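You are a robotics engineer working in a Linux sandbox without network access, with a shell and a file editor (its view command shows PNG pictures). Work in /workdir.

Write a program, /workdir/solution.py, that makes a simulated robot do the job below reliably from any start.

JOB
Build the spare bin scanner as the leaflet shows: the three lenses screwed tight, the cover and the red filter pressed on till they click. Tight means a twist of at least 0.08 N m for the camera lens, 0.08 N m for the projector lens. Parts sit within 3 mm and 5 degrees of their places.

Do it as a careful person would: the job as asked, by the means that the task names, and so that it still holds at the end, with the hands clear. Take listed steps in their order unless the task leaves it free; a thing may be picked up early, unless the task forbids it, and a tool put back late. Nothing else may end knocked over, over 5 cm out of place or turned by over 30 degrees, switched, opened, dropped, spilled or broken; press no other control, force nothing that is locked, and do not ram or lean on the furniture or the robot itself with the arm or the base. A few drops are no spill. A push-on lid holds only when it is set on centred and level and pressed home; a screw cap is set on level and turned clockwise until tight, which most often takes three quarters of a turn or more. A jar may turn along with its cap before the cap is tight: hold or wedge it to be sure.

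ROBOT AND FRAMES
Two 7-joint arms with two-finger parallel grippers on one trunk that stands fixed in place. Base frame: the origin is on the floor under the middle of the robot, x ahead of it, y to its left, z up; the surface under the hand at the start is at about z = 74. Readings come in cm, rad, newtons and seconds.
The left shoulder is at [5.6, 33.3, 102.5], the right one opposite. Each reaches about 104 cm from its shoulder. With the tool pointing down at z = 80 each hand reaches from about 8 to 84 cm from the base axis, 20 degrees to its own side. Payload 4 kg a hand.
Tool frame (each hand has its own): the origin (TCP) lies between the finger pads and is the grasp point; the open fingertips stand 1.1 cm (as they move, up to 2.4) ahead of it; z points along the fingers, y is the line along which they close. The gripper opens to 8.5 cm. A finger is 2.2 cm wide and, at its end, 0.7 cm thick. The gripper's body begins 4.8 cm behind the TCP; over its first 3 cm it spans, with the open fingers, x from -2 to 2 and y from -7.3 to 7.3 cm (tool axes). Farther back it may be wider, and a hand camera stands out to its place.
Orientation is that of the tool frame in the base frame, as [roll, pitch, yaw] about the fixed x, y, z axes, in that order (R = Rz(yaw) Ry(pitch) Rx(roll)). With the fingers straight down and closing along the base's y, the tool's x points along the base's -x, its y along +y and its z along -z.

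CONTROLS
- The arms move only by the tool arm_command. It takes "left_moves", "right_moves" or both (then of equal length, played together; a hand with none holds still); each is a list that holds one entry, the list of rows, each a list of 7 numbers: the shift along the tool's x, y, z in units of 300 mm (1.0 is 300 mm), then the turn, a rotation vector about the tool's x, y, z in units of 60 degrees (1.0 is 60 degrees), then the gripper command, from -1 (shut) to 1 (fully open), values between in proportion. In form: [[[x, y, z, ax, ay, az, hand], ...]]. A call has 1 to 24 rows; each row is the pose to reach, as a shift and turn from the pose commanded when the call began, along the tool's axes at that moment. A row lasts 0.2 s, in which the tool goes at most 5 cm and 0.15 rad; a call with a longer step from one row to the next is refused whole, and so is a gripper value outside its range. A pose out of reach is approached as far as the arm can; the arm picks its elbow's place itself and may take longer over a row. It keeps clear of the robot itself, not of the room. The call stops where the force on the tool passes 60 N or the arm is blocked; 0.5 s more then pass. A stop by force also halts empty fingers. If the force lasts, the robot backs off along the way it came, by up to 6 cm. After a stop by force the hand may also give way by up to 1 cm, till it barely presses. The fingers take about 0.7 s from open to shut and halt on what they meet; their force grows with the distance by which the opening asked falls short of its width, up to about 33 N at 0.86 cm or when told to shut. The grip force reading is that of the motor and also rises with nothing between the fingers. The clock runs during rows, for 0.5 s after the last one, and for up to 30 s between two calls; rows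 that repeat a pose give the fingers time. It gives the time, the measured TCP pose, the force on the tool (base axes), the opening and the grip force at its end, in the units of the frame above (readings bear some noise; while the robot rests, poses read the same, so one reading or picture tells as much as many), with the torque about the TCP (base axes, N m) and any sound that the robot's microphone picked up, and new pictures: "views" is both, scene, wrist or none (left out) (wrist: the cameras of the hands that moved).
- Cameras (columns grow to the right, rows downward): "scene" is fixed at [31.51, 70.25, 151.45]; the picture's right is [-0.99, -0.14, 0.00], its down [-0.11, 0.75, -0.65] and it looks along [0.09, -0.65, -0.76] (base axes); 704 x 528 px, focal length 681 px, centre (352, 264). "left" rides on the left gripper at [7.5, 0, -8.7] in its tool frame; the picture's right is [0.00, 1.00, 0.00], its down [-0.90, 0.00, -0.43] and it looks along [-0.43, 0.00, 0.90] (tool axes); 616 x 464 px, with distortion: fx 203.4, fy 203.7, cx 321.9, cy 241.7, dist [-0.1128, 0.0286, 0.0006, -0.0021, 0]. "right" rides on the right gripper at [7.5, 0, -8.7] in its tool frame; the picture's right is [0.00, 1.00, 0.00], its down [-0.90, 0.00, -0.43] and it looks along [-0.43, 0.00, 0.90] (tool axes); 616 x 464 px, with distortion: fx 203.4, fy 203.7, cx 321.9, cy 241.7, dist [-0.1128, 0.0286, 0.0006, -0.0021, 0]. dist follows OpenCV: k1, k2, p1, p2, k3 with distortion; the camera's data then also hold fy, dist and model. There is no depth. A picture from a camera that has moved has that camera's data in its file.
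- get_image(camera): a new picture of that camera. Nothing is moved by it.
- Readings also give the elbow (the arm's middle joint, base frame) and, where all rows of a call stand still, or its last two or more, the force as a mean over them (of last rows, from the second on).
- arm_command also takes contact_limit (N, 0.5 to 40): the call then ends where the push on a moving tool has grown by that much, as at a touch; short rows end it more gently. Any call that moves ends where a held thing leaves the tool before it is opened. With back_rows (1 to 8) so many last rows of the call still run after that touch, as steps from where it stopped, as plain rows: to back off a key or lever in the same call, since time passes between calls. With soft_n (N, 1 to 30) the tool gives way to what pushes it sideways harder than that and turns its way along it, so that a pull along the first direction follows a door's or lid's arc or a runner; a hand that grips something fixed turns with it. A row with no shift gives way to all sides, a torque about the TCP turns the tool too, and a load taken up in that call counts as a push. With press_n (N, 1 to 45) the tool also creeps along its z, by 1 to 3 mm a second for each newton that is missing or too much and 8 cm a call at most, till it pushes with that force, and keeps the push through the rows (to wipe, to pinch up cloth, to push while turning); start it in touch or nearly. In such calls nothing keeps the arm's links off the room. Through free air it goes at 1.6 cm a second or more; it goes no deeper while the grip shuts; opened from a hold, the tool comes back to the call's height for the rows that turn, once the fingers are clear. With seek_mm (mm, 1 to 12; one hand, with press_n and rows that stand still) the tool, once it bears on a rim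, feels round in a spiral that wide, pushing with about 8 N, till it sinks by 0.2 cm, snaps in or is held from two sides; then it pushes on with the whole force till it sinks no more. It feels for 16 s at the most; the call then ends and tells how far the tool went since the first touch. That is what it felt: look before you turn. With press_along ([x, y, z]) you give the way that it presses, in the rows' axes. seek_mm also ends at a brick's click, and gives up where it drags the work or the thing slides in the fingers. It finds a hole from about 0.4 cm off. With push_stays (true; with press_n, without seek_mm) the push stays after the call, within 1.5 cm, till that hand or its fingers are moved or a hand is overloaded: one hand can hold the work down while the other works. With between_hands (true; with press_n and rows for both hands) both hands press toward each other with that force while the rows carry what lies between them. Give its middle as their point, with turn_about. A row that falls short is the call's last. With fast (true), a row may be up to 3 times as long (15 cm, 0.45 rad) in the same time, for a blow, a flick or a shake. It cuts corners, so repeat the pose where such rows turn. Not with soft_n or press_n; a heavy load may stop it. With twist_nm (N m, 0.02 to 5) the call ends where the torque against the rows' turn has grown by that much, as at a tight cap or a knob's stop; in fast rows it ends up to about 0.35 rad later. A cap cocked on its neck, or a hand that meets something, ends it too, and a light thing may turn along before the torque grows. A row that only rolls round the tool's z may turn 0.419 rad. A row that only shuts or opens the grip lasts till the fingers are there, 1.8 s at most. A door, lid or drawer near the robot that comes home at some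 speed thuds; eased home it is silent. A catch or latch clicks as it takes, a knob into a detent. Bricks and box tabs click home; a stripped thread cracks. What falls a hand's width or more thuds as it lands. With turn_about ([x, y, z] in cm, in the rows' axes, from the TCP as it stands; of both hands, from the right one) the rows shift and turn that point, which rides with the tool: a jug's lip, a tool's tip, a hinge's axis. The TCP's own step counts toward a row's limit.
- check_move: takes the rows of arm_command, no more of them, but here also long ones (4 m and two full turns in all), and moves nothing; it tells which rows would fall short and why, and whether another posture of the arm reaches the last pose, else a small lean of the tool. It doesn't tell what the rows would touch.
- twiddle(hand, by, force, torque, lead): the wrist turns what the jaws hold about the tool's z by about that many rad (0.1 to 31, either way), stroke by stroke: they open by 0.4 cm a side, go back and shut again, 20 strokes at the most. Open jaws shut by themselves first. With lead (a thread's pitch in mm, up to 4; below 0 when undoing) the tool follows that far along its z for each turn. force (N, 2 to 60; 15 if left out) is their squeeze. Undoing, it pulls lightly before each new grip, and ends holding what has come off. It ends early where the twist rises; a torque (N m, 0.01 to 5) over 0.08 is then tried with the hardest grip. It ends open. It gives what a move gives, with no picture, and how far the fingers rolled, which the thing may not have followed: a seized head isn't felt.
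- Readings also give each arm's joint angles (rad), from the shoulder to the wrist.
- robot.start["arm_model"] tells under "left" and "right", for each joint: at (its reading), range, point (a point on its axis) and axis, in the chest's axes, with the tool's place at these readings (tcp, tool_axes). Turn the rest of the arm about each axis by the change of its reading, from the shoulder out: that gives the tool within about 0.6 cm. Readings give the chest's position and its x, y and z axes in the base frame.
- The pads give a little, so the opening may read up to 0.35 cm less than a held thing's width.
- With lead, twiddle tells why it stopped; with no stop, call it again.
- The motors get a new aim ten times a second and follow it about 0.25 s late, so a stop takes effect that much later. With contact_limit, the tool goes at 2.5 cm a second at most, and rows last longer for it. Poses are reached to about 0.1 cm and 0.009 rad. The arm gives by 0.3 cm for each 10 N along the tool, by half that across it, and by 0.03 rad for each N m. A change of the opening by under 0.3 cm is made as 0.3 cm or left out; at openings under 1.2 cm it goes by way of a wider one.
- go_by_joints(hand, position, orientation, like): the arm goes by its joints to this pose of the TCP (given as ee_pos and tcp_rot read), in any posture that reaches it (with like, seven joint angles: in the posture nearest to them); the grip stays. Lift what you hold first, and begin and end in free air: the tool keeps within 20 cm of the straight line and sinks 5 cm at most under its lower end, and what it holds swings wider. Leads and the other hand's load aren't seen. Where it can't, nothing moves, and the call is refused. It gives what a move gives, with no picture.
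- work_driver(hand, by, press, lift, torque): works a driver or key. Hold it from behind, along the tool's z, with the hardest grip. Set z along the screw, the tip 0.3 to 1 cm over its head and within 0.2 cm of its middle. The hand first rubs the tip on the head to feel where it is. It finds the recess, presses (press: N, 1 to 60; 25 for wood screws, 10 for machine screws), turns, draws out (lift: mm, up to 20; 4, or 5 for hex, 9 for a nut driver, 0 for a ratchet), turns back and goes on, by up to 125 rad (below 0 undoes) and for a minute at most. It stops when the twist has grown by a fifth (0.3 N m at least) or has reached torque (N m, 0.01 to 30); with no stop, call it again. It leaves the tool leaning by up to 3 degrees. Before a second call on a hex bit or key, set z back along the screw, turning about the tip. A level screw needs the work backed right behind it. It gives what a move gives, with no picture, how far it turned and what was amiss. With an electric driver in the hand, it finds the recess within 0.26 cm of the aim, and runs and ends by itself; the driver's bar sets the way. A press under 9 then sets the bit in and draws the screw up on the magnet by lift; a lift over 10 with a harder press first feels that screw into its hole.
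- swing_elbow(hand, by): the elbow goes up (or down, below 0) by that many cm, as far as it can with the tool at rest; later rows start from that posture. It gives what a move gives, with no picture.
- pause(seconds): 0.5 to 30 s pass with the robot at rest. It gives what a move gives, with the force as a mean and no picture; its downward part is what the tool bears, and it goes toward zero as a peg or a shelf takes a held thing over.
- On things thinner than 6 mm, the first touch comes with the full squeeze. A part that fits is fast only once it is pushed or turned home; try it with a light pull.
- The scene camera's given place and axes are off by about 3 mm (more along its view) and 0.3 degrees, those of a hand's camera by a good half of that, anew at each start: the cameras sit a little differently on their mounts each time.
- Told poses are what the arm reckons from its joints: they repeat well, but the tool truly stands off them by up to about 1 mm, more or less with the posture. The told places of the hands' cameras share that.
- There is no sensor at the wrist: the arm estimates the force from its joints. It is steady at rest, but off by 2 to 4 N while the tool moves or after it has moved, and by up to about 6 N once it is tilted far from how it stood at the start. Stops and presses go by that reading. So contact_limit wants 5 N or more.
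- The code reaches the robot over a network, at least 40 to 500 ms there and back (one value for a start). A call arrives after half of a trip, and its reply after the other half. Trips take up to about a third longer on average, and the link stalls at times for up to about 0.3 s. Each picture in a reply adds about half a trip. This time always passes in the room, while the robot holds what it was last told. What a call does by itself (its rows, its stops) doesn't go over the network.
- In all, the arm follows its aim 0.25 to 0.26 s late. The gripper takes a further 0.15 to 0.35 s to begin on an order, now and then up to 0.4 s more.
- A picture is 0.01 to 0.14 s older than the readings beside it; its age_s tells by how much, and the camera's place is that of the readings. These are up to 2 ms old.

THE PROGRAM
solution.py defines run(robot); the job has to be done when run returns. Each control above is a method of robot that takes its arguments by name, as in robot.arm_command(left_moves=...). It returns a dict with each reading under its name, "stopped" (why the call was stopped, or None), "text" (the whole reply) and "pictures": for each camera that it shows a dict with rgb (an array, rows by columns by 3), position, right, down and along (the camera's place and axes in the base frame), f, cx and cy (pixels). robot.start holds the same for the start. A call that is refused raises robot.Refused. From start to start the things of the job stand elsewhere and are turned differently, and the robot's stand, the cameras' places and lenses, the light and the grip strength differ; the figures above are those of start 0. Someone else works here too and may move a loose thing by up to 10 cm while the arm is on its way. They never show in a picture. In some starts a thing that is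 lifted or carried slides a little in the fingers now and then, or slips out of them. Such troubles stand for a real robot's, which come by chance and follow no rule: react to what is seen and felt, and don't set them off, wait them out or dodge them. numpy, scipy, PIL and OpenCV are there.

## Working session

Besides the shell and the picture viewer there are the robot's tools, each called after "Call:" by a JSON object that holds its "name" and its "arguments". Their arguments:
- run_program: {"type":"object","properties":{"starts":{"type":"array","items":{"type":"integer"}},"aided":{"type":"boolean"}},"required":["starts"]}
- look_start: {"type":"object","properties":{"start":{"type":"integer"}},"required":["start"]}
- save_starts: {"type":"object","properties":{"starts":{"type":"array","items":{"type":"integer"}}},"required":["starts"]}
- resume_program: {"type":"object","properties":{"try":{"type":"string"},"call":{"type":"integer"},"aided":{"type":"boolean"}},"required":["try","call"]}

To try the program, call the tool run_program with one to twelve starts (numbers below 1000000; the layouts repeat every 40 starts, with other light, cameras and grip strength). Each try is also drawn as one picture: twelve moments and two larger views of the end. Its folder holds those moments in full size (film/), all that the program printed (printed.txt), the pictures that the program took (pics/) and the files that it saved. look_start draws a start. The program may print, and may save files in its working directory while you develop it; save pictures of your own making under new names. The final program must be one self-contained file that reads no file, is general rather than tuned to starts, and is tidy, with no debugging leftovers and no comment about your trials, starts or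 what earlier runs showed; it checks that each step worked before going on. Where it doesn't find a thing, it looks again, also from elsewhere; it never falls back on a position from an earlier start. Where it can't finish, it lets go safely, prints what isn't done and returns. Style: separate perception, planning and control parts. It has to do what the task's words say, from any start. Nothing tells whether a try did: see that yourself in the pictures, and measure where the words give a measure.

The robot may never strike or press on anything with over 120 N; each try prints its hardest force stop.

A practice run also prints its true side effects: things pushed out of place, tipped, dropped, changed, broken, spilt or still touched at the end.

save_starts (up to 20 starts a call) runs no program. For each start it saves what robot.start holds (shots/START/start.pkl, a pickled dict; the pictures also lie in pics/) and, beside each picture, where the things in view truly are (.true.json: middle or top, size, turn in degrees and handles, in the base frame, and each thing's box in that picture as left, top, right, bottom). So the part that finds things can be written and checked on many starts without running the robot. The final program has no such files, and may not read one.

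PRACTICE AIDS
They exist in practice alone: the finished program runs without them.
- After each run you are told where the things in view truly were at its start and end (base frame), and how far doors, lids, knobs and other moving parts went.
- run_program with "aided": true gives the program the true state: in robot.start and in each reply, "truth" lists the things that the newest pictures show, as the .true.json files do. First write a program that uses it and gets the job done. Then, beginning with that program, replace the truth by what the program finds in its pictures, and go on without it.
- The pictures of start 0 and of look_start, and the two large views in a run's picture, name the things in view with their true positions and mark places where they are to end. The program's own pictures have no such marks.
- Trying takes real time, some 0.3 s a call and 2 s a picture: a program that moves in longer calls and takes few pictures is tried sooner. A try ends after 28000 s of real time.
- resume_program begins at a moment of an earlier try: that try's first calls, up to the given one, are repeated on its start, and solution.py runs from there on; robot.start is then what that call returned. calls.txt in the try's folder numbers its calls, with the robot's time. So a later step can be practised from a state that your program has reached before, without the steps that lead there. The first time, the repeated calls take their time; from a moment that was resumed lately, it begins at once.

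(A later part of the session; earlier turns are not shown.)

```bash
cd /workdir; cat src/10_geometry.py src/20_shapes.py
```

```text
"""Builds the spare bin scanner as its leaflet shows.

Parts of this file: geometry, shapes, perception, planning, control, the job.
Lengths are in cm, angles in rad; a pose is a 4 x 4 matrix in the base frame.
"""
import contextlib
import copy
import itertools
from collections import Counter
from dataclasses import dataclass, field, replace
from functools import cached_property, lru_cache

import cv2
import numpy as np
from scipy.spatial.transform import Rotation

cv2.setNumThreads(1)

# ======================================================================
# Geometry
# ======================================================================

UP = np.array([0.0, 0.0, 1.0])
DEG = np.pi / 180


def pose(at=(0, 0, 0), turn=(0, 0, 0)):
    """Pose from a place and a rotation vector; both may be stacks."""
    at, turn = np.broadcast_arrays(np.asarray(at, float), np.asarray(turn, float))
    out = np.zeros(at.shape[:-1] + (4, 4))
    out[..., :3, :3] = Rotation.from_rotvec(turn.reshape(-1, 3).copy()).as_matrix().reshape(at.shape + (3,))
    out[..., :3, 3] = at
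    out[..., 3, 3] = 1
    return out


def flat_pose(x, y, z, yaw):
    return pose((x, y, z), (0, 0, yaw))


def inverse(T):
    return np.linalg.inv(T)


def apply(T, points):
    return np.asarray(points, float) @ np.swapaxes(T[..., :3, :3], -1, -2) + (
        T[..., None, :3, 3] if T.ndim > 2 else T[:3, 3])


def shifted(T, by):
    out = T.copy()
    out[..., :3, 3] += by
    return out


def turned(T, turn, about=None):
    """T turned by a rotation vector (base axes) about a point, by default its own origin."""
    about = T[..., :3, 3] if about is None else np.asarray(about, float)
    return pose(about, turn) @ pose(-about) @ T


def rotation_vector(R):
    return Rotation.from_matrix(R).as_rotvec()


def turn_between(A, B):
    """Rotation vector (base axes) that takes the axes of A to those of B."""
    return rotation_vector(B[..., :3, :3] @ np.swapaxes(A[..., :3, :3], -1, -2))


def yaw_of(T):
    return np.arctan2(T[..., 1, 0], T[..., 0, 0])


def tilt_of(T):
    return np.arccos(np.clip(T[..., 2, 2], -1, 1))


def length(v):
    return np.sqrt(np.sum(np.square(v), axis=-1))


def unit(v):
    return v / (length(v)[..., None] + 1e-9)


def distance(A, B):
    return length(A[..., :3, 3] - B[..., :3, 3])


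def wrap(angle, period=2 * np.pi):
    return (angle + period / 2) % period - period / 2


def ramp(x, zero, one):
    return np.clip((x - zero) / (one - zero), 0, 1)


def turn_onto(a, b):
    """Shortest rotation vector that takes the direction a to b."""
    axis = np.cross(a, b)
    if length(axis) < 1e-6:
        axis = np.cross(a, (0.3, 0.5, 0.8))
    return unit(axis) * np.arccos(np.clip(a @ b, -1, 1))


def lattice(lo, hi, step):
    """Points that fill a box, its faces included."""
    ticks = [np.linspace(a, b, int(np.ceil((b - a) / step - 1e-6)) + 1) for a, b in zip(lo, hi)]
    return np.stack(np.meshgrid(*ticks, indexing='ij'), -1).reshape(-1, len(ticks))


def box_clearance(points, lo, hi):
    """Distance of points from a box; below zero inside it."""
    out = np.maximum(np.asarray(lo) - points, points - np.asarray(hi))
    return length(np.maximum(out, 0)) + np.minimum(out.max(-1), 0)


# ======================================================================
# Shapes: what the things look like, each in its own frame (z up from its foot)
# ======================================================================

class Shape:
    """Solids (boxes, upright drums) with the edges and coloured patches that a camera sees."""

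    def __init__(self, name, step, symmetry=1, colour=None):
        self.name, self.step, self.colour = name, step, colour
        self.symmetry = symmetry                # like places round its z; 0 for a round thing
        self.boxes, self.drums = [], []
        self.edges = np.zeros((0, 8))           # point, direction, length, weight
        self.flanks = np.zeros((0, 3))          # radius, height, length: outlines of the drums
        self.patches = np.zeros((0, 7))         # point, normal, +1 if it has the thing's colour or -1
        self.textures = np.zeros((0, 7))        # point, normal, +1 if the surface is plain there or -1 if ribbed

    def line(self, a, b, weight=1.0):
        a, b = np.array(a, float), np.array(b, float)
        n = max(1, round(length(b - a) / self.step))
        rows = [[*(a + (b - a) * (i + 0.5) / n), *unit(b - a), length(b - a) / n, weight] for i in range(n)]
        self.edges = np.vstack([self.edges, rows])
        return self

    def rectangle(self, x, y, half_x, half_y, z, weight=1.0):
        corners = [(x + i * half_x, y + j * half_y, z) for i, j in ((-1, -1), (1, -1), (1, 1), (-1, 1))]
        for a, b in zip(corners, corners[1:] + corners[:1]):
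            self.line(a, b, weight)
        return self

    def circle(self, radius, z, x=0.0, weight=1.0):
        n = 4 * max(3, round(np.pi * radius / self.step / 2))
        rows = [[x + radius * np.cos(a), radius * np.sin(a), z, -np.sin(a), np.cos(a), 0, 2 * np.pi * radius / n, weight]
                for a in 2 * np.pi * (np.arange(n) + 0.5) / n]
        self.edges = np.vstack([self.edges, rows])
        return self

    def solid(self, lo, hi):
        self.boxes.append((np.array(lo, float), np.array(hi, float)))
        return self

    def block(self, half_x, half_y, z0, z1, foot=1.0):
        self.solid((-half_x, -half_y, z0), (half_x, half_y, z1)).rectangle(0, 0, half_x, half_y, z1)
        if foot:
            self.rectangle(0, 0, half_x, half_y, z0, foot)
            for x, y in itertools.product((-half_x, half_x), (-half_y, half_y)):
                self.line((x, y, z0), (x, y, z1))
        return self

    def drum(self, radius, z0, z1, foot=1.0):
        self.drums.append((radius, z0, z1))
        n = max(1, round((z1 - z0) / self.step * 1.5))
        self.flanks = np.vstack([self.flanks, [[radius, z0 + (z1 - z0) * (i + 0.5) / n, (z1 - z0) / n] for i in range(n)]])
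        return self.circle(radius, z1).circle(radius, z0, weight=foot)

    def _samples(self, points, sign):
        points = np.array(list(points), float)
        steps = 0.02 * np.eye(3)
        normals = unit(self.clearance(points[:, None] + steps) - self.clearance(points[:, None] - steps))
        return np.c_[points, normals, np.full(len(points), sign)]

    def paint(self, points, sign=1):
        self.patches = np.vstack([self.patches, self._samples(points, sign)])
        return self

    def plain(self, points, sign=1):
        self.textures = np.vstack([self.textures, self._samples(points, sign)])
        return self

    def hulls(self):
        """The corners of each solid."""
        round_ = [[(r * np.cos(a), r * np.sin(a), z) for a in np.arange(16) * np.pi / 8 for z in (z0, z1)]
                  for r, z0, z1 in self.drums]
        return [np.array(list(itertools.product(*zip(lo, hi)))) for lo, hi in self.boxes] + [np.array(h) for h in round_]

    @cached_property
    def corners(self):
        return np.vstack(self.hulls())

    @cached_property
    def size(self):
        return np.ptp(self.corners, axis=0)

    @cached_property
    def middle(self):
        return self.corners.min(0) + self.size / 2

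    @cached_property
    def skin(self):
        """Points spread over the surface."""
        blocks = [lattice(lo, hi, 0.7) for lo, hi in self.boxes]
        rings = [(r * np.cos(a), r * np.sin(a), z) for r, z0, z1 in self.drums
                 for a in np.arange(16) * np.pi / 8 for z in lattice([z0], [z1], 0.7)[:, 0]]
        points = np.vstack(blocks + [np.reshape(rings, (-1, 3))])
        return points[self.clearance(points) > -0.01]

    def clearance(self, points):
        """Distance of points (own frame) from the solids."""
        each = [box_clearance(points, lo, hi) for lo, hi in self.boxes]
        if self.drums:
            section = np.stack([length(points[..., :2]), points[..., 2]], -1)
            each += [box_clearance(section, (-r, z0), (r, z1)) for r, z0, z1 in self.drums]
        return np.min(each, axis=0)

    def hides(self, points, eye, skin=0.04):
        """Which points (own frame) the solids hide from an eye."""
        ray = eye - points
        ray = np.where(np.abs(ray) < 1e-6, 1e-6, ray)
        hidden = np.zeros(ray.shape[:-1], bool)
        for lo, hi in self.boxes:
            a, b = (lo + skin - points) / ray, (hi - skin - points) / ray
            near, far = np.minimum(a, b), np.maximum(a, b)
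            enter = np.maximum(np.maximum(near[..., 0], near[..., 1]), near[..., 2])
            leave = np.minimum(np.minimum(far[..., 0], far[..., 1]), far[..., 2])
            hidden |= leave > np.maximum(enter, 0)
        x, y, z = points[..., 0], points[..., 1], points[..., 2]
        run = ray[..., 0] ** 2 + ray[..., 1] ** 2
        closest = -(x * ray[..., 0] + y * ray[..., 1]) / run
        for radius, z0, z1 in self.drums:
            reach = np.sqrt(np.maximum(closest ** 2 - (x * x + y * y - (radius - skin) ** 2) / run, 0))
            a, b = (z0 + skin - z) / ray[..., 2], (z1 - skin - z) / ray[..., 2]
            enter = np.maximum(closest - reach, np.minimum(a, b))
            hidden |= np.minimum(closest + reach, np.maximum(a, b)) > np.maximum(enter, 0)
        return hidden

    def outline(self, eyes):
        """Edge points, directions, lengths and weights as seen from each of a stack of eyes."""
        rows = np.broadcast_to(self.edges, (len(eyes),) + self.edges.shape)
        if self.drums:
            radius, z, size = np.tile(self.flanks, (2, 1)).T
            side = np.repeat((1, -1), len(self.flanks))
            away = length(eyes[:, :2])[:, None]
            angle = np.arctan2(eyes[:, 1], eyes[:, 0])[:, None] + side * np.arccos(np.minimum(radius / (away + 1e-6), 1))
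            flanks = np.broadcast_arrays(radius * np.cos(angle), radius * np.sin(angle), z, 0, 0, 1, size, away > radius)
            rows = np.concatenate([rows, np.stack(flanks, -1)], axis=1)
        rows = rows.astype(np.float32)
        return rows[..., :3], rows[..., 3:6], rows[..., 6], rows[..., 7] * ~self.hides(rows[..., :3], eyes[:, None])


@dataclass(eq=False)
class Thing:
    shape: Shape
    pose: np.ndarray
    share: float = 1.0                          # how much of its shape the pictures bore out
    resting: bool = True                        # it is known to stand or lie flat
    views: tuple = ()                           # the close pictures in which it was studied
    placed: bool = False                        # it was felt to be in its seat, but is not fast yet

    @property
    def middle(self):
        return apply(self.pose, self.shape.middle)

    def clearance(self, points):
        return self.shape.clearance(apply(inverse(self.pose), points))


def stands_in_slot(part):
    return part.shape in CARDS and part.resting and tilt_of(part.pose) < 10 * DEG


def face_points(half_x, half_y, z0, z1, inset=0.4):
    """A few points on each face of a block."""
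    xs, ys, zs = (-half_x + inset, half_x - inset), (-half_y + inset, half_y - inset), (z0 + inset, z1 - inset)
    return [p for axes in (((-half_x, half_x), ys, zs), (xs, (-half_y, half_y), zs), (xs, ys, (z0, z1)))
            for p in itertools.product(*axes)]


def ring_points(radius, *heights):
    return [(radius * np.cos(a), radius * np.sin(a), z) for a in np.arange(10) * np.pi / 5 for z in heights]


def module_shape(name, half_x, half_y, ring, symmetry, colour):
    shape = Shape(name, 0.7, symmetry, colour).block(half_x, half_y, 0, 3.0).drum(ring, 3.0, 3.7, foot=0.5)
    shape.plain(p for inset in (0.7, 1.2) for p in face_points(half_x, half_y, 0, 3.0, inset) if p[2] < 3)
    shape.plain(ring_points(0.4, 0)[::3])
    return shape.circle(ring - 0.24, 3.7).circle(0.38, 3.05).paint(face_points(half_x, half_y, 0, 3.0, 0.35))


def heat_sink_shape():
    """Nine fins on a plain base."""
    shape = Shape('heat sink', 0.7, 2, 'orange').solid((-1.2, -2.0, 0), (1.2, 2.0, 2.8)).rectangle(0, 0, 1.2, 2.0, 0)
    slots = (np.arange(8) - 3.5) * 0.475
    for y, weight in [(-2.0, 1.0), (2.0, 1.0)] + [(y + side, 0.15) for y in slots for side in (-0.135, 0.135)]:
        shape.line((-1.2, y, 2.8), (1.2, y, 2.8), weight)
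        for x in (-1.2, 1.2):
            shape.line((x, y, 0.8 * (weight < 1)), (x, y, 2.8), weight)
    for x, y in itertools.product((-1.2, 1.2), slots):
        shape.line((x, y - 0.135, 0.8), (x, y + 0.135, 0.8), 2.0).line((x, y + 0.14, 2.8), (x, y + 0.34, 2.8), 1.0)
    ys = np.linspace(-1.5, 1.5, 7)
    shape.plain([(x, y, z) for y in ys for x, z in ((-1.2, 0.4), (1.2, 0.4), (-0.6, 0), (0.6, 0))])
    shape.plain([(x, y, z) for y in (-2.0, 2.0) for x in (-0.6, 0.6) for z in (0.7, 2.1)])
    shape.plain([(x, y, z) for y in ys for x, z in ((-1.2, 1.2), (1.2, 1.2), (-1.2, 2.4), (1.2, 2.4), (-0.8, 2.8), (0.8, 2.8))], -1)
    return shape.paint(face_points(1.2, 2.0, 0, 2.8))


def card_shape(colour):
    """A card with its contacts along the foot and its chips above them, alike on both faces."""
    shape = Shape(colour + ' card', 0.5, 2, colour).block(0.1, 2.0, 0, 3.0).solid((-0.2, -0.7, 1.6), (0.2, 0.7, 2.8))
    for side in (-1, 1):
        chip = [(0.2 * side, y, z) for y, z in ((-0.7, 1.6), (0.7, 1.6), (0.7, 2.8), (-0.7, 2.8))]
        for a, b in zip(chip, chip[1:] + chip[:1]):
            shape.line(a, b, 0.7)
        shape.line((0.1 * side, -1.8, 0.62), (0.1 * side, 1.8, 0.62), 0.7)
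        shape.paint([(0.1 * side, y, 1.15) for y in (-1.5, -0.5, 0.5, 1.5)] + [(0.1 * side, y, 2.6) for y in (-1.4, 1.4)])
        shape.paint([(0.2 * side, y, 2.2) for y in (-0.3, 0.3)] + [(0.1 * side, y, 0.35) for y in (-1.2, 1.2)], -1)
    return shape


SLOTS = (-7.2, 6.74)                            # the cards' slots along the chassis
POCKETS = [(-11, 1.55, 1.55), (11, 1.55, 1.55), (-2.5, 2.3, 1.9), (2.93, 1.3, 2.1)] + [(x, 0.2, 2.1) for x in SLOTS]


def chassis_shape():
    shape = Shape('chassis', 0.8).block(15.0, 4.0, 0, 0.6, foot=0)
    shape.solid((-13.8, -2.8, 0), (13.8, 2.8, 1.6)).solid((-13.5, -2.5, 0), (13.5, 2.5, 2.2))
    for x, half_x, half_y in POCKETS:
        shape.rectangle(x, 0, half_x, half_y, 2.2)
    for x in SLOTS:
        shape.rectangle(x, -3.4, 0.8, 0.4, 0.62)
    return shape


def cover_shape():
    shape = Shape('cover', 0.7, colour='dark').block(13.8, 2.8, 0, 3.0, foot=0.3)
    shape.paint(lattice((-13, -2.1, 3.0), (13, 2.1, 3.0), 4.2))
    return shape.circle(1.3, 3.0, -11).circle(1.3, 3.0, 11).circle(1.45, 3.0, -2.5)


def scanner_shape():
    """The chassis with its cover on."""
    shape = Shape('scanner', 0.7).block(15.0, 4.0, 0, 0.6, foot=0).solid((-13.8, -2.8, 0), (13.8, 2.8, 4.6))
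    for x in SLOTS:
        shape.rectangle(x, -3.4, 0.8, 0.4, 0.62)
    return shape.rectangle(0, 0, 13.8, 2.8, 4.6).circle(1.3, 4.6, -11).circle(1.3, 4.6, 11).circle(1.45, 4.6, -2.5)


def board_shape():
    """The kit board with its card rack and its strip for the lenses."""
    shape = Shape('kit board', 1.5).block(31.0, 16.5, 0, 1.0, foot=0)
    shape.solid((-28.2, -7.0, 0), (-26.2, 9.0, 2.1)).rectangle(-27.2, 1.0, 1.0, 8.0, 2.1)
    return shape.solid((19.3, -5.7, 0), (22.7, 13.3, 1.4)).rectangle(21.0, 3.8, 1.7, 9.5, 1.4, 0.5)


def basket_shape():
    shape = Shape('basket', 1.2, 2).solid((-12.5, -16.0, 0), (12.5, 16.0, 7.0)).solid((-11.5, -13.0, 0), (11.5, 13.0, 9.5))
    for side in (-1, 1):
        shape.line((12.3 * side, -14, 7.0), (12.3 * side, 14, 7.0)).line((-10.5, 15.7 * side, 7.0), (10.5, 15.7 * side, 7.0))
    return shape


CAMERA_MODULE = module_shape('camera module', 1.45, 1.45, 1.2, 4, 'orange').paint(ring_points(1.08, 3.7), -1)
PROJECTOR_MODULE = module_shape('projector module', 2.2, 1.8, 1.32, 2, 'pale')
HEAT_SINK = heat_sink_shape()
GREEN_CARD, BLUE_CARD = card_shape('green'), card_shape('blue')
CAMERA_LENS = (Shape('camera lens', 0.6, 0, 'black').drum(0.8, 0, 0.45, foot=0.6).drum(1.47, 0.45, 3.3)
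               .circle(1.05, 3.3, weight=0.7).circle(1.49, 1.2, weight=0.7).circle(1.49, 1.4, weight=0.7)
               .paint(ring_points(1.47, 0.85, 2.0, 2.9)).paint(ring_points(0.8, 0.15), -1))
PROJECTOR_LENS = (Shape('projector lens', 0.6, 0, 'silver').drum(0.9, 0, 0.45, foot=0.6).drum(1.68, 0.45, 3.3)
                  .drum(1.4, 3.3, 3.9, foot=0.5).circle(0.98, 3.9)
                  .paint(ring_points(1.68, 1.0, 2.8) + ring_points(1.2, 3.9)))
FILTER = (Shape('filter', 0.6, 0, 'red').drum(1.73, 0, 1.3).circle(1.3, 1.3)
          .paint(ring_points(1.73, 0.6) + ring_points(1.55, 0, 1.3)))
CHASSIS, COVER, SCANNER = chassis_shape(), cover_shape(), scanner_shape()
BOARD, BASKET = board_shape(), basket_shape()
LEAFLET = Shape('leaflet', 2.0).solid((-21.5, 0, 0), (21.5, 10.0, 30.0))
LEAFLET_LEAN = pose(turn=(-27 * DEG, 0, 0))             # about its foot edge
SHOULDER = Shape('shoulder', 2.0, 0).drum(9.0, -34.0, 8.0)
CARDS, LENSES = (GREEN_CARD, BLUE_CARD), (CAMERA_LENS, PROJECTOR_LENS)

TABLE_TOP, BOARD_TOP = 74.0, 75.0


# The gripper, in its tool frame.

FULL_OPENING = 8.5


def fingertip(opening):
    """How far the fingertips stand ahead of the TCP."""
    swing = 0.656 - (FULL_OPENING - opening) / 11.42
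    return 1.1 + 5.3 * (np.sqrt(1 - swing ** 2) - 0.755)


def finger_boxes(opening):
    half, tip = opening / 2, fingertip(opening)
    one = [((-1.1, half, tip - 3.8), (1.1, half + 0.75, tip)),
           ((-1.35, half + 0.7, tip - 3.8), (1.35, half + 1.45, tip - 1.7)),
           ((-1.95, half + 0.2, tip - 5.8), (1.95, half + 2.2, tip - 3.7)),
           ((-1.95, half + 1.0, tip - 6.5), (1.95, half + 3.1, tip - 4.6)),
           ((-1.95, 0.6, -9.0), (1.95, max(half + 3.1, 6.2), tip - 6.4))]
    return one + [((lo[0], -hi[1], lo[2]), (hi[0], -lo[1], hi[2])) for lo, hi in one]


HAND_BOXES = [((-3.2, -4.3, -14.0), (3.2, 4.3, -6.2)),          # body
              ((-4.7, -4.7, -34.0), (4.7, 4.7, -12.5)),         # wrist
              ((3.0, -2.5, -13.5), (10.5, 2.5, -7.6)),          # camera
              ((4.0, -5.0, -22.0), (9.0, 5.0, -13.5))]          # housing behind it
```

```bash
cd /workdir; cat src/30_views.py src/40_search.py
```

```text
# ======================================================================
# Perception: pictures
# ======================================================================

def sample(image, uv):
    """Bilinear values of an image at pixel places; zero outside it."""
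    flat = uv.reshape(-1, 2).astype(np.float32)
    padded = np.concatenate([flat, np.zeros((-len(flat) % 512, 2), np.float32)]).reshape(-1, 512, 2)
    values = cv2.remap(image, padded, None, cv2.INTER_LINEAR).reshape((-1,) + image.shape[2:])
    return values[:len(flat)].reshape(uv.shape[:-1] + image.shape[2:])


@dataclass
class Camera:
    """What has been learnt about a hand's camera."""
    mount: np.ndarray = field(default_factory=pose)         # correction of its told pose
    grey: np.ndarray = field(default_factory=lambda: np.float32([135, 135, 135]))


class View:
    """A hand camera's picture, with the place of the camera and of the tool that carries it."""

    def __init__(self, picture, tool, opening, source):
        self.rgb, self.tool, self.opening = picture['rgb'], tool, opening
        self.focal = np.array([picture['f'], picture.get('fy', picture['f'])], np.float32)
        self.centre = np.array([picture['cx'], picture['cy']], np.float32)
        self.lens = [float(k) for k in picture.get('dist', np.zeros(5))]
        self.told = pose(picture['position'])
        self.told[:3, :3] = Rotation.from_matrix(np.array([picture[k] for k in ('right', 'down', 'along')]).T).as_matrix()
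        self.source = source
        self.clear = self._clear_of_fingers()
        self.screens = []                       # things that may stand in the way

    @property
    def camera(self):
        return self.told @ self.source.mount

    @property
    def eye(self):
        return self.camera[:3, 3]

    def pixels(self, local):
        """Pixel places of points given in the camera's axes; far outside for what it cannot see."""
        depth = np.maximum(local[..., 2], 1e-3)
        x, y = np.clip(local[..., 0] / depth, -3, 3), np.clip(local[..., 1] / depth, -3, 3)
        k1, k2, p1, p2, k3 = self.lens
        r = x * x + y * y
        radial = np.where(r < 5, 1 + r * (k1 + r * (k2 + r * k3)), 9)
        bent = np.stack([x * radial + 2 * p1 * x * y + p2 * (r + 2 * x * x),
                         y * radial + 2 * p2 * x * y + p1 * (r + 2 * y * y)], -1)
        return bent * self.focal + self.centre

    def project(self, points):
        return self.pixels(apply(inverse(self.camera), points).astype(np.float32))

    def sees(self, points):
        points = np.asarray(points, float)
        return (sample(self.clear, self.project(points)) > 200) & ~self.screened(points)

    def blank(self, mask, hulls, margin):
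        """Clears the outlines of convex solids (base frame) in a mask."""
        for corners in hulls:
            pairs = np.array(list(itertools.combinations(range(len(corners)), 2)) if len(corners) == 8 else [(0, 0)])
            between = [corners[pairs[:, 0]] * s + corners[pairs[:, 1]] * (1 - s) for s in (0.25, 0.5, 0.75)]
            outline = cv2.convexHull(np.round(self.project(np.vstack([corners] + between))).astype(np.int32))
            cv2.fillConvexPoly(mask, outline, 0)
            cv2.polylines(mask, [outline], True, 0, 2 * margin + 1)
        return mask

    def _clear_of_fingers(self):
        mask = np.zeros(self.rgb.shape[:2], np.uint8)
        mask[4:-4, 4:-4] = 255
        boxes = finger_boxes(self.opening) + [((-3.2, -4.3, -8.0), (3.2, 4.3, -6.2))]
        return self.blank(mask, [apply(self.tool, list(itertools.product(*zip(*box)))) for box in boxes], 2)

    def without(self, things):
        """A copy of this view that ignores the parts of the picture that show these things."""
        other = copy.copy(self)
        other.clear = self.blank(self.clear.copy(), [apply(t.pose, h) for t in things for h in t.shape.hulls()], 2)
        return other

    def among(self, things):
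        """A copy of this view that knows what these things hide."""
        other = copy.copy(self)
        other.screens = things
        return other

    def screened(self, points):
        hidden = np.zeros(points.shape[:-1], bool)
        for thing in self.screens:
            to_thing = inverse(thing.pose)
            hidden |= thing.shape.hides(apply(to_thing, points), apply(to_thing, self.eye), skin=0.08)
        return hidden

    def slopes(self):
        """Colour gradient tensor (xx, xy, yy), in units of the picture's grain."""
        if id(self.rgb) not in SLOPES:
            smooth = cv2.GaussianBlur(np.sqrt(self.rgb.astype(np.float32) + 20), (0, 0), 0.6)
            gx, gy = cv2.Scharr(smooth, -1, 1, 0), cv2.Scharr(smooth, -1, 0, 1)
            ones = np.ones((1, 3), np.float32)
            tensor = cv2.merge([cv2.transform(a * b, ones) for a, b in ((gx, gx), (gx, gy), (gy, gy))])
            grain = np.median(tensor[::4, ::4, 0] + tensor[::4, ::4, 2])
            SLOPES[id(self.rgb)] = (self.rgb, tensor / np.float32(grain + 4.0))
            if len(SLOPES) > 6:
                del SLOPES[next(iter(SLOPES))]
        return SLOPES[id(self.rgb)][1]

    def plainness(self, uv):
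        """How even the picture is round pixel places, from 0 to 1."""
        tensor = sample(self.slopes(), uv)
        return ramp(np.sqrt(tensor[..., 0] + tensor[..., 2]), 7.0, 2.5)

    def colours(self, uv):
        """Colours at pixel places, with the kit board's grey as (1, 1, 1)."""
        return (sample(self.rgb, uv + 0.35) / np.float32(2) + sample(self.rgb, uv - 0.35) / np.float32(2) + 4) / (self.source.grey + 4)


SLOPES = {}


def likeness(colours, name):
    """How much colours (relative to the board's grey) look like the named one, from 0 to 1."""
    r, g, b = colours[..., 0], colours[..., 1], colours[..., 2]
    light = (r + g + b) / 3
    warm, greenish = (r - b) / (r + b + 0.1), (g - (r + b) / 2) / (light + 0.05)
    yellowish = (g - b) / np.maximum(r - b, 0.05)
    plain = ramp(np.abs(warm), 0.26, 0.17) * ramp(np.abs(greenish), 0.15, 0.08)
    return {
        'orange': lambda: ramp(warm, 0.1, 0.24) * ramp(yellowish, 0.12, 0.22) * ramp(r / g, 1.03, 1.15),
        'red': lambda: ramp(warm, 0.12, 0.25) * ramp(yellowish, 0.24, 0.14),
        'green': lambda: ramp(greenish, 0.12, 0.28) * np.maximum(ramp(light, 0.8, 0.55), ramp(greenish, 0.3, 0.45)),
        'blue': lambda: ramp(warm, -0.1, -0.22),
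        'black': lambda: ramp(light, 0.7, 0.48) * ramp(np.abs(warm), 0.3, 0.2) * ramp(greenish, 0.22, 0.12),
        'paper': lambda: ramp(light, 0.95, 1.15) * ramp(np.abs(greenish), 0.12, 0.07),
        'dark': lambda: ramp(light, 1.1, 0.9) * ramp(greenish, 0.12, 0.07),
        'pale': lambda: (0.6 * ramp(light, 0.45, 0.7) + 0.4 * ramp(light, 1.05, 1.25)) * plain,
        'silver': lambda: ramp(light, 0.45, 0.8) * plain,
    }[name]()


# ======================================================================
# Perception: fitting a shape to the edges in pictures
# ======================================================================

def edge_strength(view, uv, normal):
    """How strongly the picture changes across a line through uv with this normal (0 to 1), and the raw slope."""
    xx, xy, yy = np.moveaxis(sample(view.slopes(), uv), -1, 0)
    nx, ny = normal[..., 0], normal[..., 1]
    across = xx * nx * nx + 2 * xy * nx * ny + yy * ny * ny
    slope = np.sqrt(np.maximum(across - 3 * (xx + yy - across), 0))
    return slope / (slope + 2.5), slope


class Traces:
    """The edge points of a shape at a stack of poses, as one view shows them."""

    def __init__(self, shape, poses, view):
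        to_camera = (inverse(view.camera) @ poses).astype(np.float32)
        points, along, size, weight = shape.outline(inverse(to_camera)[:, :3, 3])
        local = apply(to_camera, points).astype(np.float32)
        along = along @ np.swapaxes(to_camera[:, :3, :3], 1, 2)
        across = np.cross(unit(local), along)
        facing = length(across)
        across /= facing[..., None] + 1e-6
        self.view, self.local, self.uv = view, local, view.pixels(local)
        tangent = unit(view.pixels(local + 0.05 * along) - self.uv)
        self.normal = np.stack([-tangent[..., 1], tangent[..., 0]], -1)
        self.gain = np.sum((view.pixels(local + 0.05 * across) - self.uv) * self.normal, -1) / 0.05
        self.pull = across * self.gain[..., None]           # pixels along the normal for each cm, camera axes
        self.weight = weight * facing * size * (sample(view.clear, self.uv) > 200)
        if view.screens:
            self.weight *= ~view.screened(apply(poses, points))

    def match(self, reach):
        """Pixel offsets to the likeliest edge within reach (pixels), and the trust in each."""
        offsets, trust = np.zeros((2,) + self.weight.shape, np.float32)
        live = self.weight > 0
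        if not live.any():
            return offsets, trust
        step = max(0.7, reach / 5)
        ticks = np.arange(-np.ceil(reach / step) - 1, np.ceil(reach / step) + 2, dtype=np.float32) * step
        normal = self.normal[live][:, None]
        strength, slope = edge_strength(self.view, self.uv[live][:, None] + ticks[:, None] * normal, normal)
        peaks = (slope[:, 1:-1] >= slope[:, :-2]) & (slope[:, 1:-1] > slope[:, 2:])
        merit = peaks * strength[:, 1:-1] ** 2 * np.exp(-0.5 * (ticks[1:-1] / (0.7 * reach)) ** 2)
        rows, best = np.arange(len(merit)), merit.argmax(1)
        before, top, after = slope[rows, best], slope[rows, best + 1], slope[rows, best + 2]
        offsets[live] = ticks[best + 1] + step * np.clip(0.5 * (after - before) / (2 * top - before - after + 1e-6), -1, 1)
        trust[live] = merit[rows, best]
        return offsets, trust * self.weight / (1 + (offsets / (0.5 * reach)) ** 2)

    def support(self):
        return edge_strength(self.view, self.uv, self.normal)[0]


ANYHOW = (3.0, 3.0, 3.0, 1.0, 1.0, 1.0)             # leeway of a fit: cm along, rad about x, y, z
STANDING = (3.0, 3.0, 0.001, 1e-4, 1e-4, 1.0)


def refine(shape, poses, views, reaches, leeway=ANYHOW, axes=np.eye(3)):
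    """Moves a stack of poses so that the shape's edges fall on the pictures' edges.

    The leeway, along and about the given axes, tells how far the poses are expected to be off.
    """
    spread = np.kron(np.eye(2), axes)
    stiffness = spread @ np.diag(0.1 / np.square(leeway)) @ spread.T
    moved = np.zeros((len(poses), 6))
    for reach in reaches:
        middle = apply(poses, [shape.middle])[:, 0]
        normal = np.tile(stiffness + np.diag([0.5] * 3 + [2.0] * 3), (len(poses), 1, 1))
        pull = -moved @ stiffness
        for view in views:
            traces = Traces(shape, poses, view)
            offsets, trust = traces.match(reach)
            lever = traces.local - apply(inverse(view.camera), middle)[:, None].astype(np.float32)
            to_base = view.camera[:3, :3].T.astype(np.float32)
            rows = np.concatenate([traces.pull @ to_base, np.cross(lever, traces.pull) @ to_base], -1)
            weighted = np.swapaxes(rows * trust[..., None], 1, 2)
            normal += weighted @ rows
            pull += (weighted @ offsets[..., None])[..., 0]
        step = np.linalg.solve(normal, pull[..., None])[..., 0]
        poses = shifted(turned(poses, step[:, 3:], middle), step[:, :3])
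        moved += step
    return poses


def misfit(shape, poses, view, samples, measure):
    """The share of a shape's surface samples at which a measure on the picture is not as their sign says."""
    own, eyes = samples[:, :3], apply(inverse(poses), [view.eye])
    points = apply(poses, own)
    weight = ramp(np.sum(unit(eyes - own) * samples[:, 3:6], -1), 0.2, 0.7) * ~shape.hides(own, eyes) * view.sees(points)
    wrong = 0.5 - samples[:, 6] * (measure(view.project(points)) - 0.5)
    return np.sum(weight * wrong, 1) / (weight.sum(1) + 1.5)


def judge(shape, poses, views):
    """For a stack of poses: a score to rank them by, the share of the shape that the pictures bear out,
    and the length of edge that a picture should show."""
    score, found, sought = np.zeros((3, len(poses)))
    for view in views:
        traces = Traces(shape, poses, view)
        backed, drawn = np.sum(traces.weight * traces.support(), 1), traces.weight.sum(1)
        wrong = 0
        if shape.colour:
            wrong += misfit(shape, poses, view, shape.patches, lambda uv: likeness(view.colours(uv), shape.colour))
        if len(shape.textures):
            wrong += 0.7 * misfit(shape, poses, view, shape.textures, view.plainness)
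        score += backed - (0.35 + 0.4 * wrong) * drawn
        found += backed * (1 - 0.5 * wrong)
        sought += drawn
    return score / len(views), found / np.maximum(sought, 5.0), sought / len(views)


def calibrate(shape, T, views):
    """Finds how a camera truly sits on its hand, from its views of one standing thing; gives the thing's pose."""
    mount = views[0].source.mount
    stiffness = np.diag(0.1 / np.square([0.2] * 3 + [0.004] * 3 + [3.0, 3.0, 1.0]))
    for reach in (4, 3, 2.5, 2, 1.5, 1.5):
        normal = stiffness.copy()
        pull = -stiffness @ np.r_[mount[:3, 3], rotation_vector(mount[:3, :3]), 0, 0, 0]
        for view in views:
            traces = Traces(shape, T[None], view)
            offsets, trust = (a[0] for a in traces.match(reach))
            local, along = traces.local[0], traces.pull[0]
            to_base = view.camera[:3, :3].T
            turning = np.cross(local - apply(inverse(view.camera), T[:3, 3]), along) @ to_base
            rows = np.c_[-along, -np.cross(local, along), (along @ to_base)[:, :2], turning[:, 2]]
            normal += (rows.T * trust) @ rows
            pull += (rows.T * trust) @ offsets
        step = np.linalg.solve(normal, pull)
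        mount[:] = mount @ pose(step[:3], step[3:6])
        T = shifted(turned(T, UP * step[8]), (step[6], step[7], 0))
    return T


# ======================================================================
# Perception: searching the table
# ======================================================================

class Level:
    """A level plane, divided into cells, on which pictures are laid as if seen from above."""

    def __init__(self, middle, half, z, cell=0.3):
        xs, ys = (middle[i] + np.arange(-half[i], half[i], cell) for i in (0, 1))
        self.points, self.cell = np.stack(np.meshgrid(xs, ys, [z]), -1)[:, :, 0], cell

    def lay(self, view):
        """A view's colours in the cells, and how well it sees each."""
        uv = view.project(self.points)
        seen = cv2.erode((sample(view.clear, uv) > 200).astype(np.float32), np.ones((3, 3)))
        return view.colours(uv), seen * (20 / length(self.points - view.eye)).astype(np.float32) ** 3

    def mean(self, views, feature):
        """Mean over the views of a feature of the laid pictures; zero where none sees."""
        total, weights = 0, 1e-3
        for view in views:
            colours, weight = self.lay(view)
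            total, weights = total + np.atleast_3d(feature(colours)) * weight[..., None], weights + weight[..., None]
        return total / weights

    def smooth(self, values, width):
        return cv2.GaussianBlur(values, (0, 0), width / self.cell)

    def peaks(self, values, apart, count, least):
        """The cells of the highest values that lie some way apart."""
        values, out = values.copy(), []
        while len(out) < count and values.max() > least:
            out.append(np.unravel_index(values.argmax(), values.shape))
            cv2.circle(values, (int(out[-1][1]), int(out[-1][0])), int(apart / self.cell), least, -1)
        return out

    def sweep(self, maps, stencil, yaws, count):
        """The best flat poses of a stencil: a function of the yaw that gives points and their weights on the maps."""
        best, best_yaw = np.full(maps.shape[:2], -1e6, np.float32), np.zeros(maps.shape[:2])
        layers = [np.ascontiguousarray(layer, np.float32) for layer in np.moveaxis(maps, -1, 0)]
        for yaw in yaws:
            points, weights = stencil(yaw)
            cells = np.round(apply(flat_pose(0, 0, 0, yaw), points)[:, :2] / self.cell).astype(int)
            reach = np.abs(cells).max(0)
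            kernel = np.zeros((2 * reach[1] + 1, 2 * reach[0] + 1, len(layers)), np.float32)
            np.add.at(kernel, (cells[:, 1] + reach[1], cells[:, 0] + reach[0]), weights)
            score = sum(cv2.filter2D(layer, -1, kernel[..., i], borderType=cv2.BORDER_CONSTANT)
                        for i, layer in enumerate(layers))
            best_yaw[score > best] = yaw
            best = np.maximum(best, score)
        return [flat_pose(*self.points[cell], best_yaw[cell]) for cell in self.peaks(best, 1.5, count, 0)]


def slope_tensor(colours):
    roots = np.sqrt(colours + np.float32(0.15))
    gx, gy = cv2.Sobel(roots, -1, 1, 0), cv2.Sobel(roots, -1, 0, 1)
    return np.stack([(gx * gx).sum(-1), (gx * gy).sum(-1), (gy * gy).sum(-1)], -1)


def edge_directions(colours):
    """Edges as vectors at twice the angle of their normal, of length 0 to 1."""
    xx, xy, yy = np.moveaxis(slope_tensor(colours), -1, 0)
    return np.stack([xx - yy, 2 * xy], -1) / (xx + yy + 0.05)[..., None]


def find_flat(shape, views, middle, half, foot, height, yaws, count=3):
    """Searches a stretch of the table for a large standing thing by its edges at one height: pose and its share."""
    edges = shape.edges[np.abs(shape.edges[:, 2] - height) < 0.01]
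    margin = length(edges[:, :2]).max()
    level = Level(middle, np.add(half, margin), foot + height, 0.4)

    def stencil(yaw):
        twice = 2 * (np.arctan2(edges[:, 4], edges[:, 3]) + yaw)
        return edges[:, :3], -np.c_[np.cos(twice), np.sin(twice)]

    maps = level.smooth(level.mean(views, edge_directions), 0.3)
    poses = [shifted(T, -UP * height) for T in level.sweep(maps, stencil, yaws, 4 * count)
             if np.all(np.abs(T[:2, 3] - middle[:2]) < half)][:count]
    if not poses:
        return None, 0.0
    if shape.symmetry == 1 and np.ptp(yaws) > 2:
        poses += [turned(T, UP * np.pi) for T in poses]
    poses = refine(shape, np.array(poses), views, (6, 4, 3, 2, 1.5), STANDING)
    score, share, _ = judge(shape, poses, views)
    return poses[score.argmax()], share[score.argmax()]


def find_board(views):
    return find_flat(BOARD, views, (50, 0), (20, 25), TABLE_TOP, 1.0, np.arange(-110, -69, 1.5) * DEG)


def find_on_board(shape, views, board):
    """The cover, or the chassis with or without it."""
    height = 3.0 if shape is COVER else 0.6
    return find_flat(shape, views, board[:2, 3], (24, 30), BOARD_TOP, height, np.arange(0, 180, 2.5) * DEG)


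def find_basket(views, board):
    return find_flat(BASKET, views, apply(board, (-48, 19, 0))[:2], (10, 6), TABLE_TOP, 7.0,
                     yaw_of(board) + np.arange(-6, 7, 1.5) * DEG)[0]


def find_leaflet(views, board):
    """The leaflet's leaning sheet, by its foot edge: paper behind, none in front."""
    level = Level(apply(board, (0, 24, 0)), (12, 40), TABLE_TOP, 0.4)
    paper = level.mean(views, lambda colours: likeness(colours, 'paper'))
    behind, around = lattice((-20.8, 0.3, 0), (20.8, 1.5, 0), 0.6), lattice((-23, -1.2, 0), (23, -0.4, 0), 0.8)
    ends = np.vstack([lattice((x - 1, 0, 0), (x + 1, 1, 0), 0.4) for x in (-23, 23)])
    weights = np.r_[np.ones(len(behind)), -np.ones(len(around) + len(ends))][:, None]
    found = level.sweep(paper, lambda yaw: (np.vstack([behind, around, ends]), weights),
                        yaw_of(board) + np.arange(-20, 21, 1.5) * DEG, 1)
    return found[0] @ LEAFLET_LEAN if found else None


def find_cloth(views, board):
    """The folded shirt beside the board, as a block."""
    level = Level(apply(board, (48, 10, 0)), (30, 16), TABLE_TOP + 2, 0.4)
    cloth = (level.mean(views, lambda colours: likeness(colours, 'orange'))[..., 0] > 0.6).astype(np.uint8)
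    cells = level.points[cv2.morphologyEx(cloth, cv2.MORPH_OPEN, np.ones((15, 15))) > 0]
    if not len(cells):
        return None
    lo, hi = cells.min(0), cells.max(0)
    return Shape('shirt', 2.0).solid((lo[0], lo[1], TABLE_TOP), (hi[0], hi[1], TABLE_TOP + 4.0))


def board_grey(views):
    """The colour that a camera gives to the kit board, which is most of what is not green before the robot."""
    points = lattice((32, -25, BOARD_TOP), (62, 25, BOARD_TOP), 1.0)
    colours = np.vstack([sample(view.rgb, view.project(points))[view.sees(points)] for view in views]).astype(np.float32)
    return np.median(colours[colours[:, 1] < 1.09 * (colours[:, 0] + colours[:, 2]) / 2], axis=0)
```

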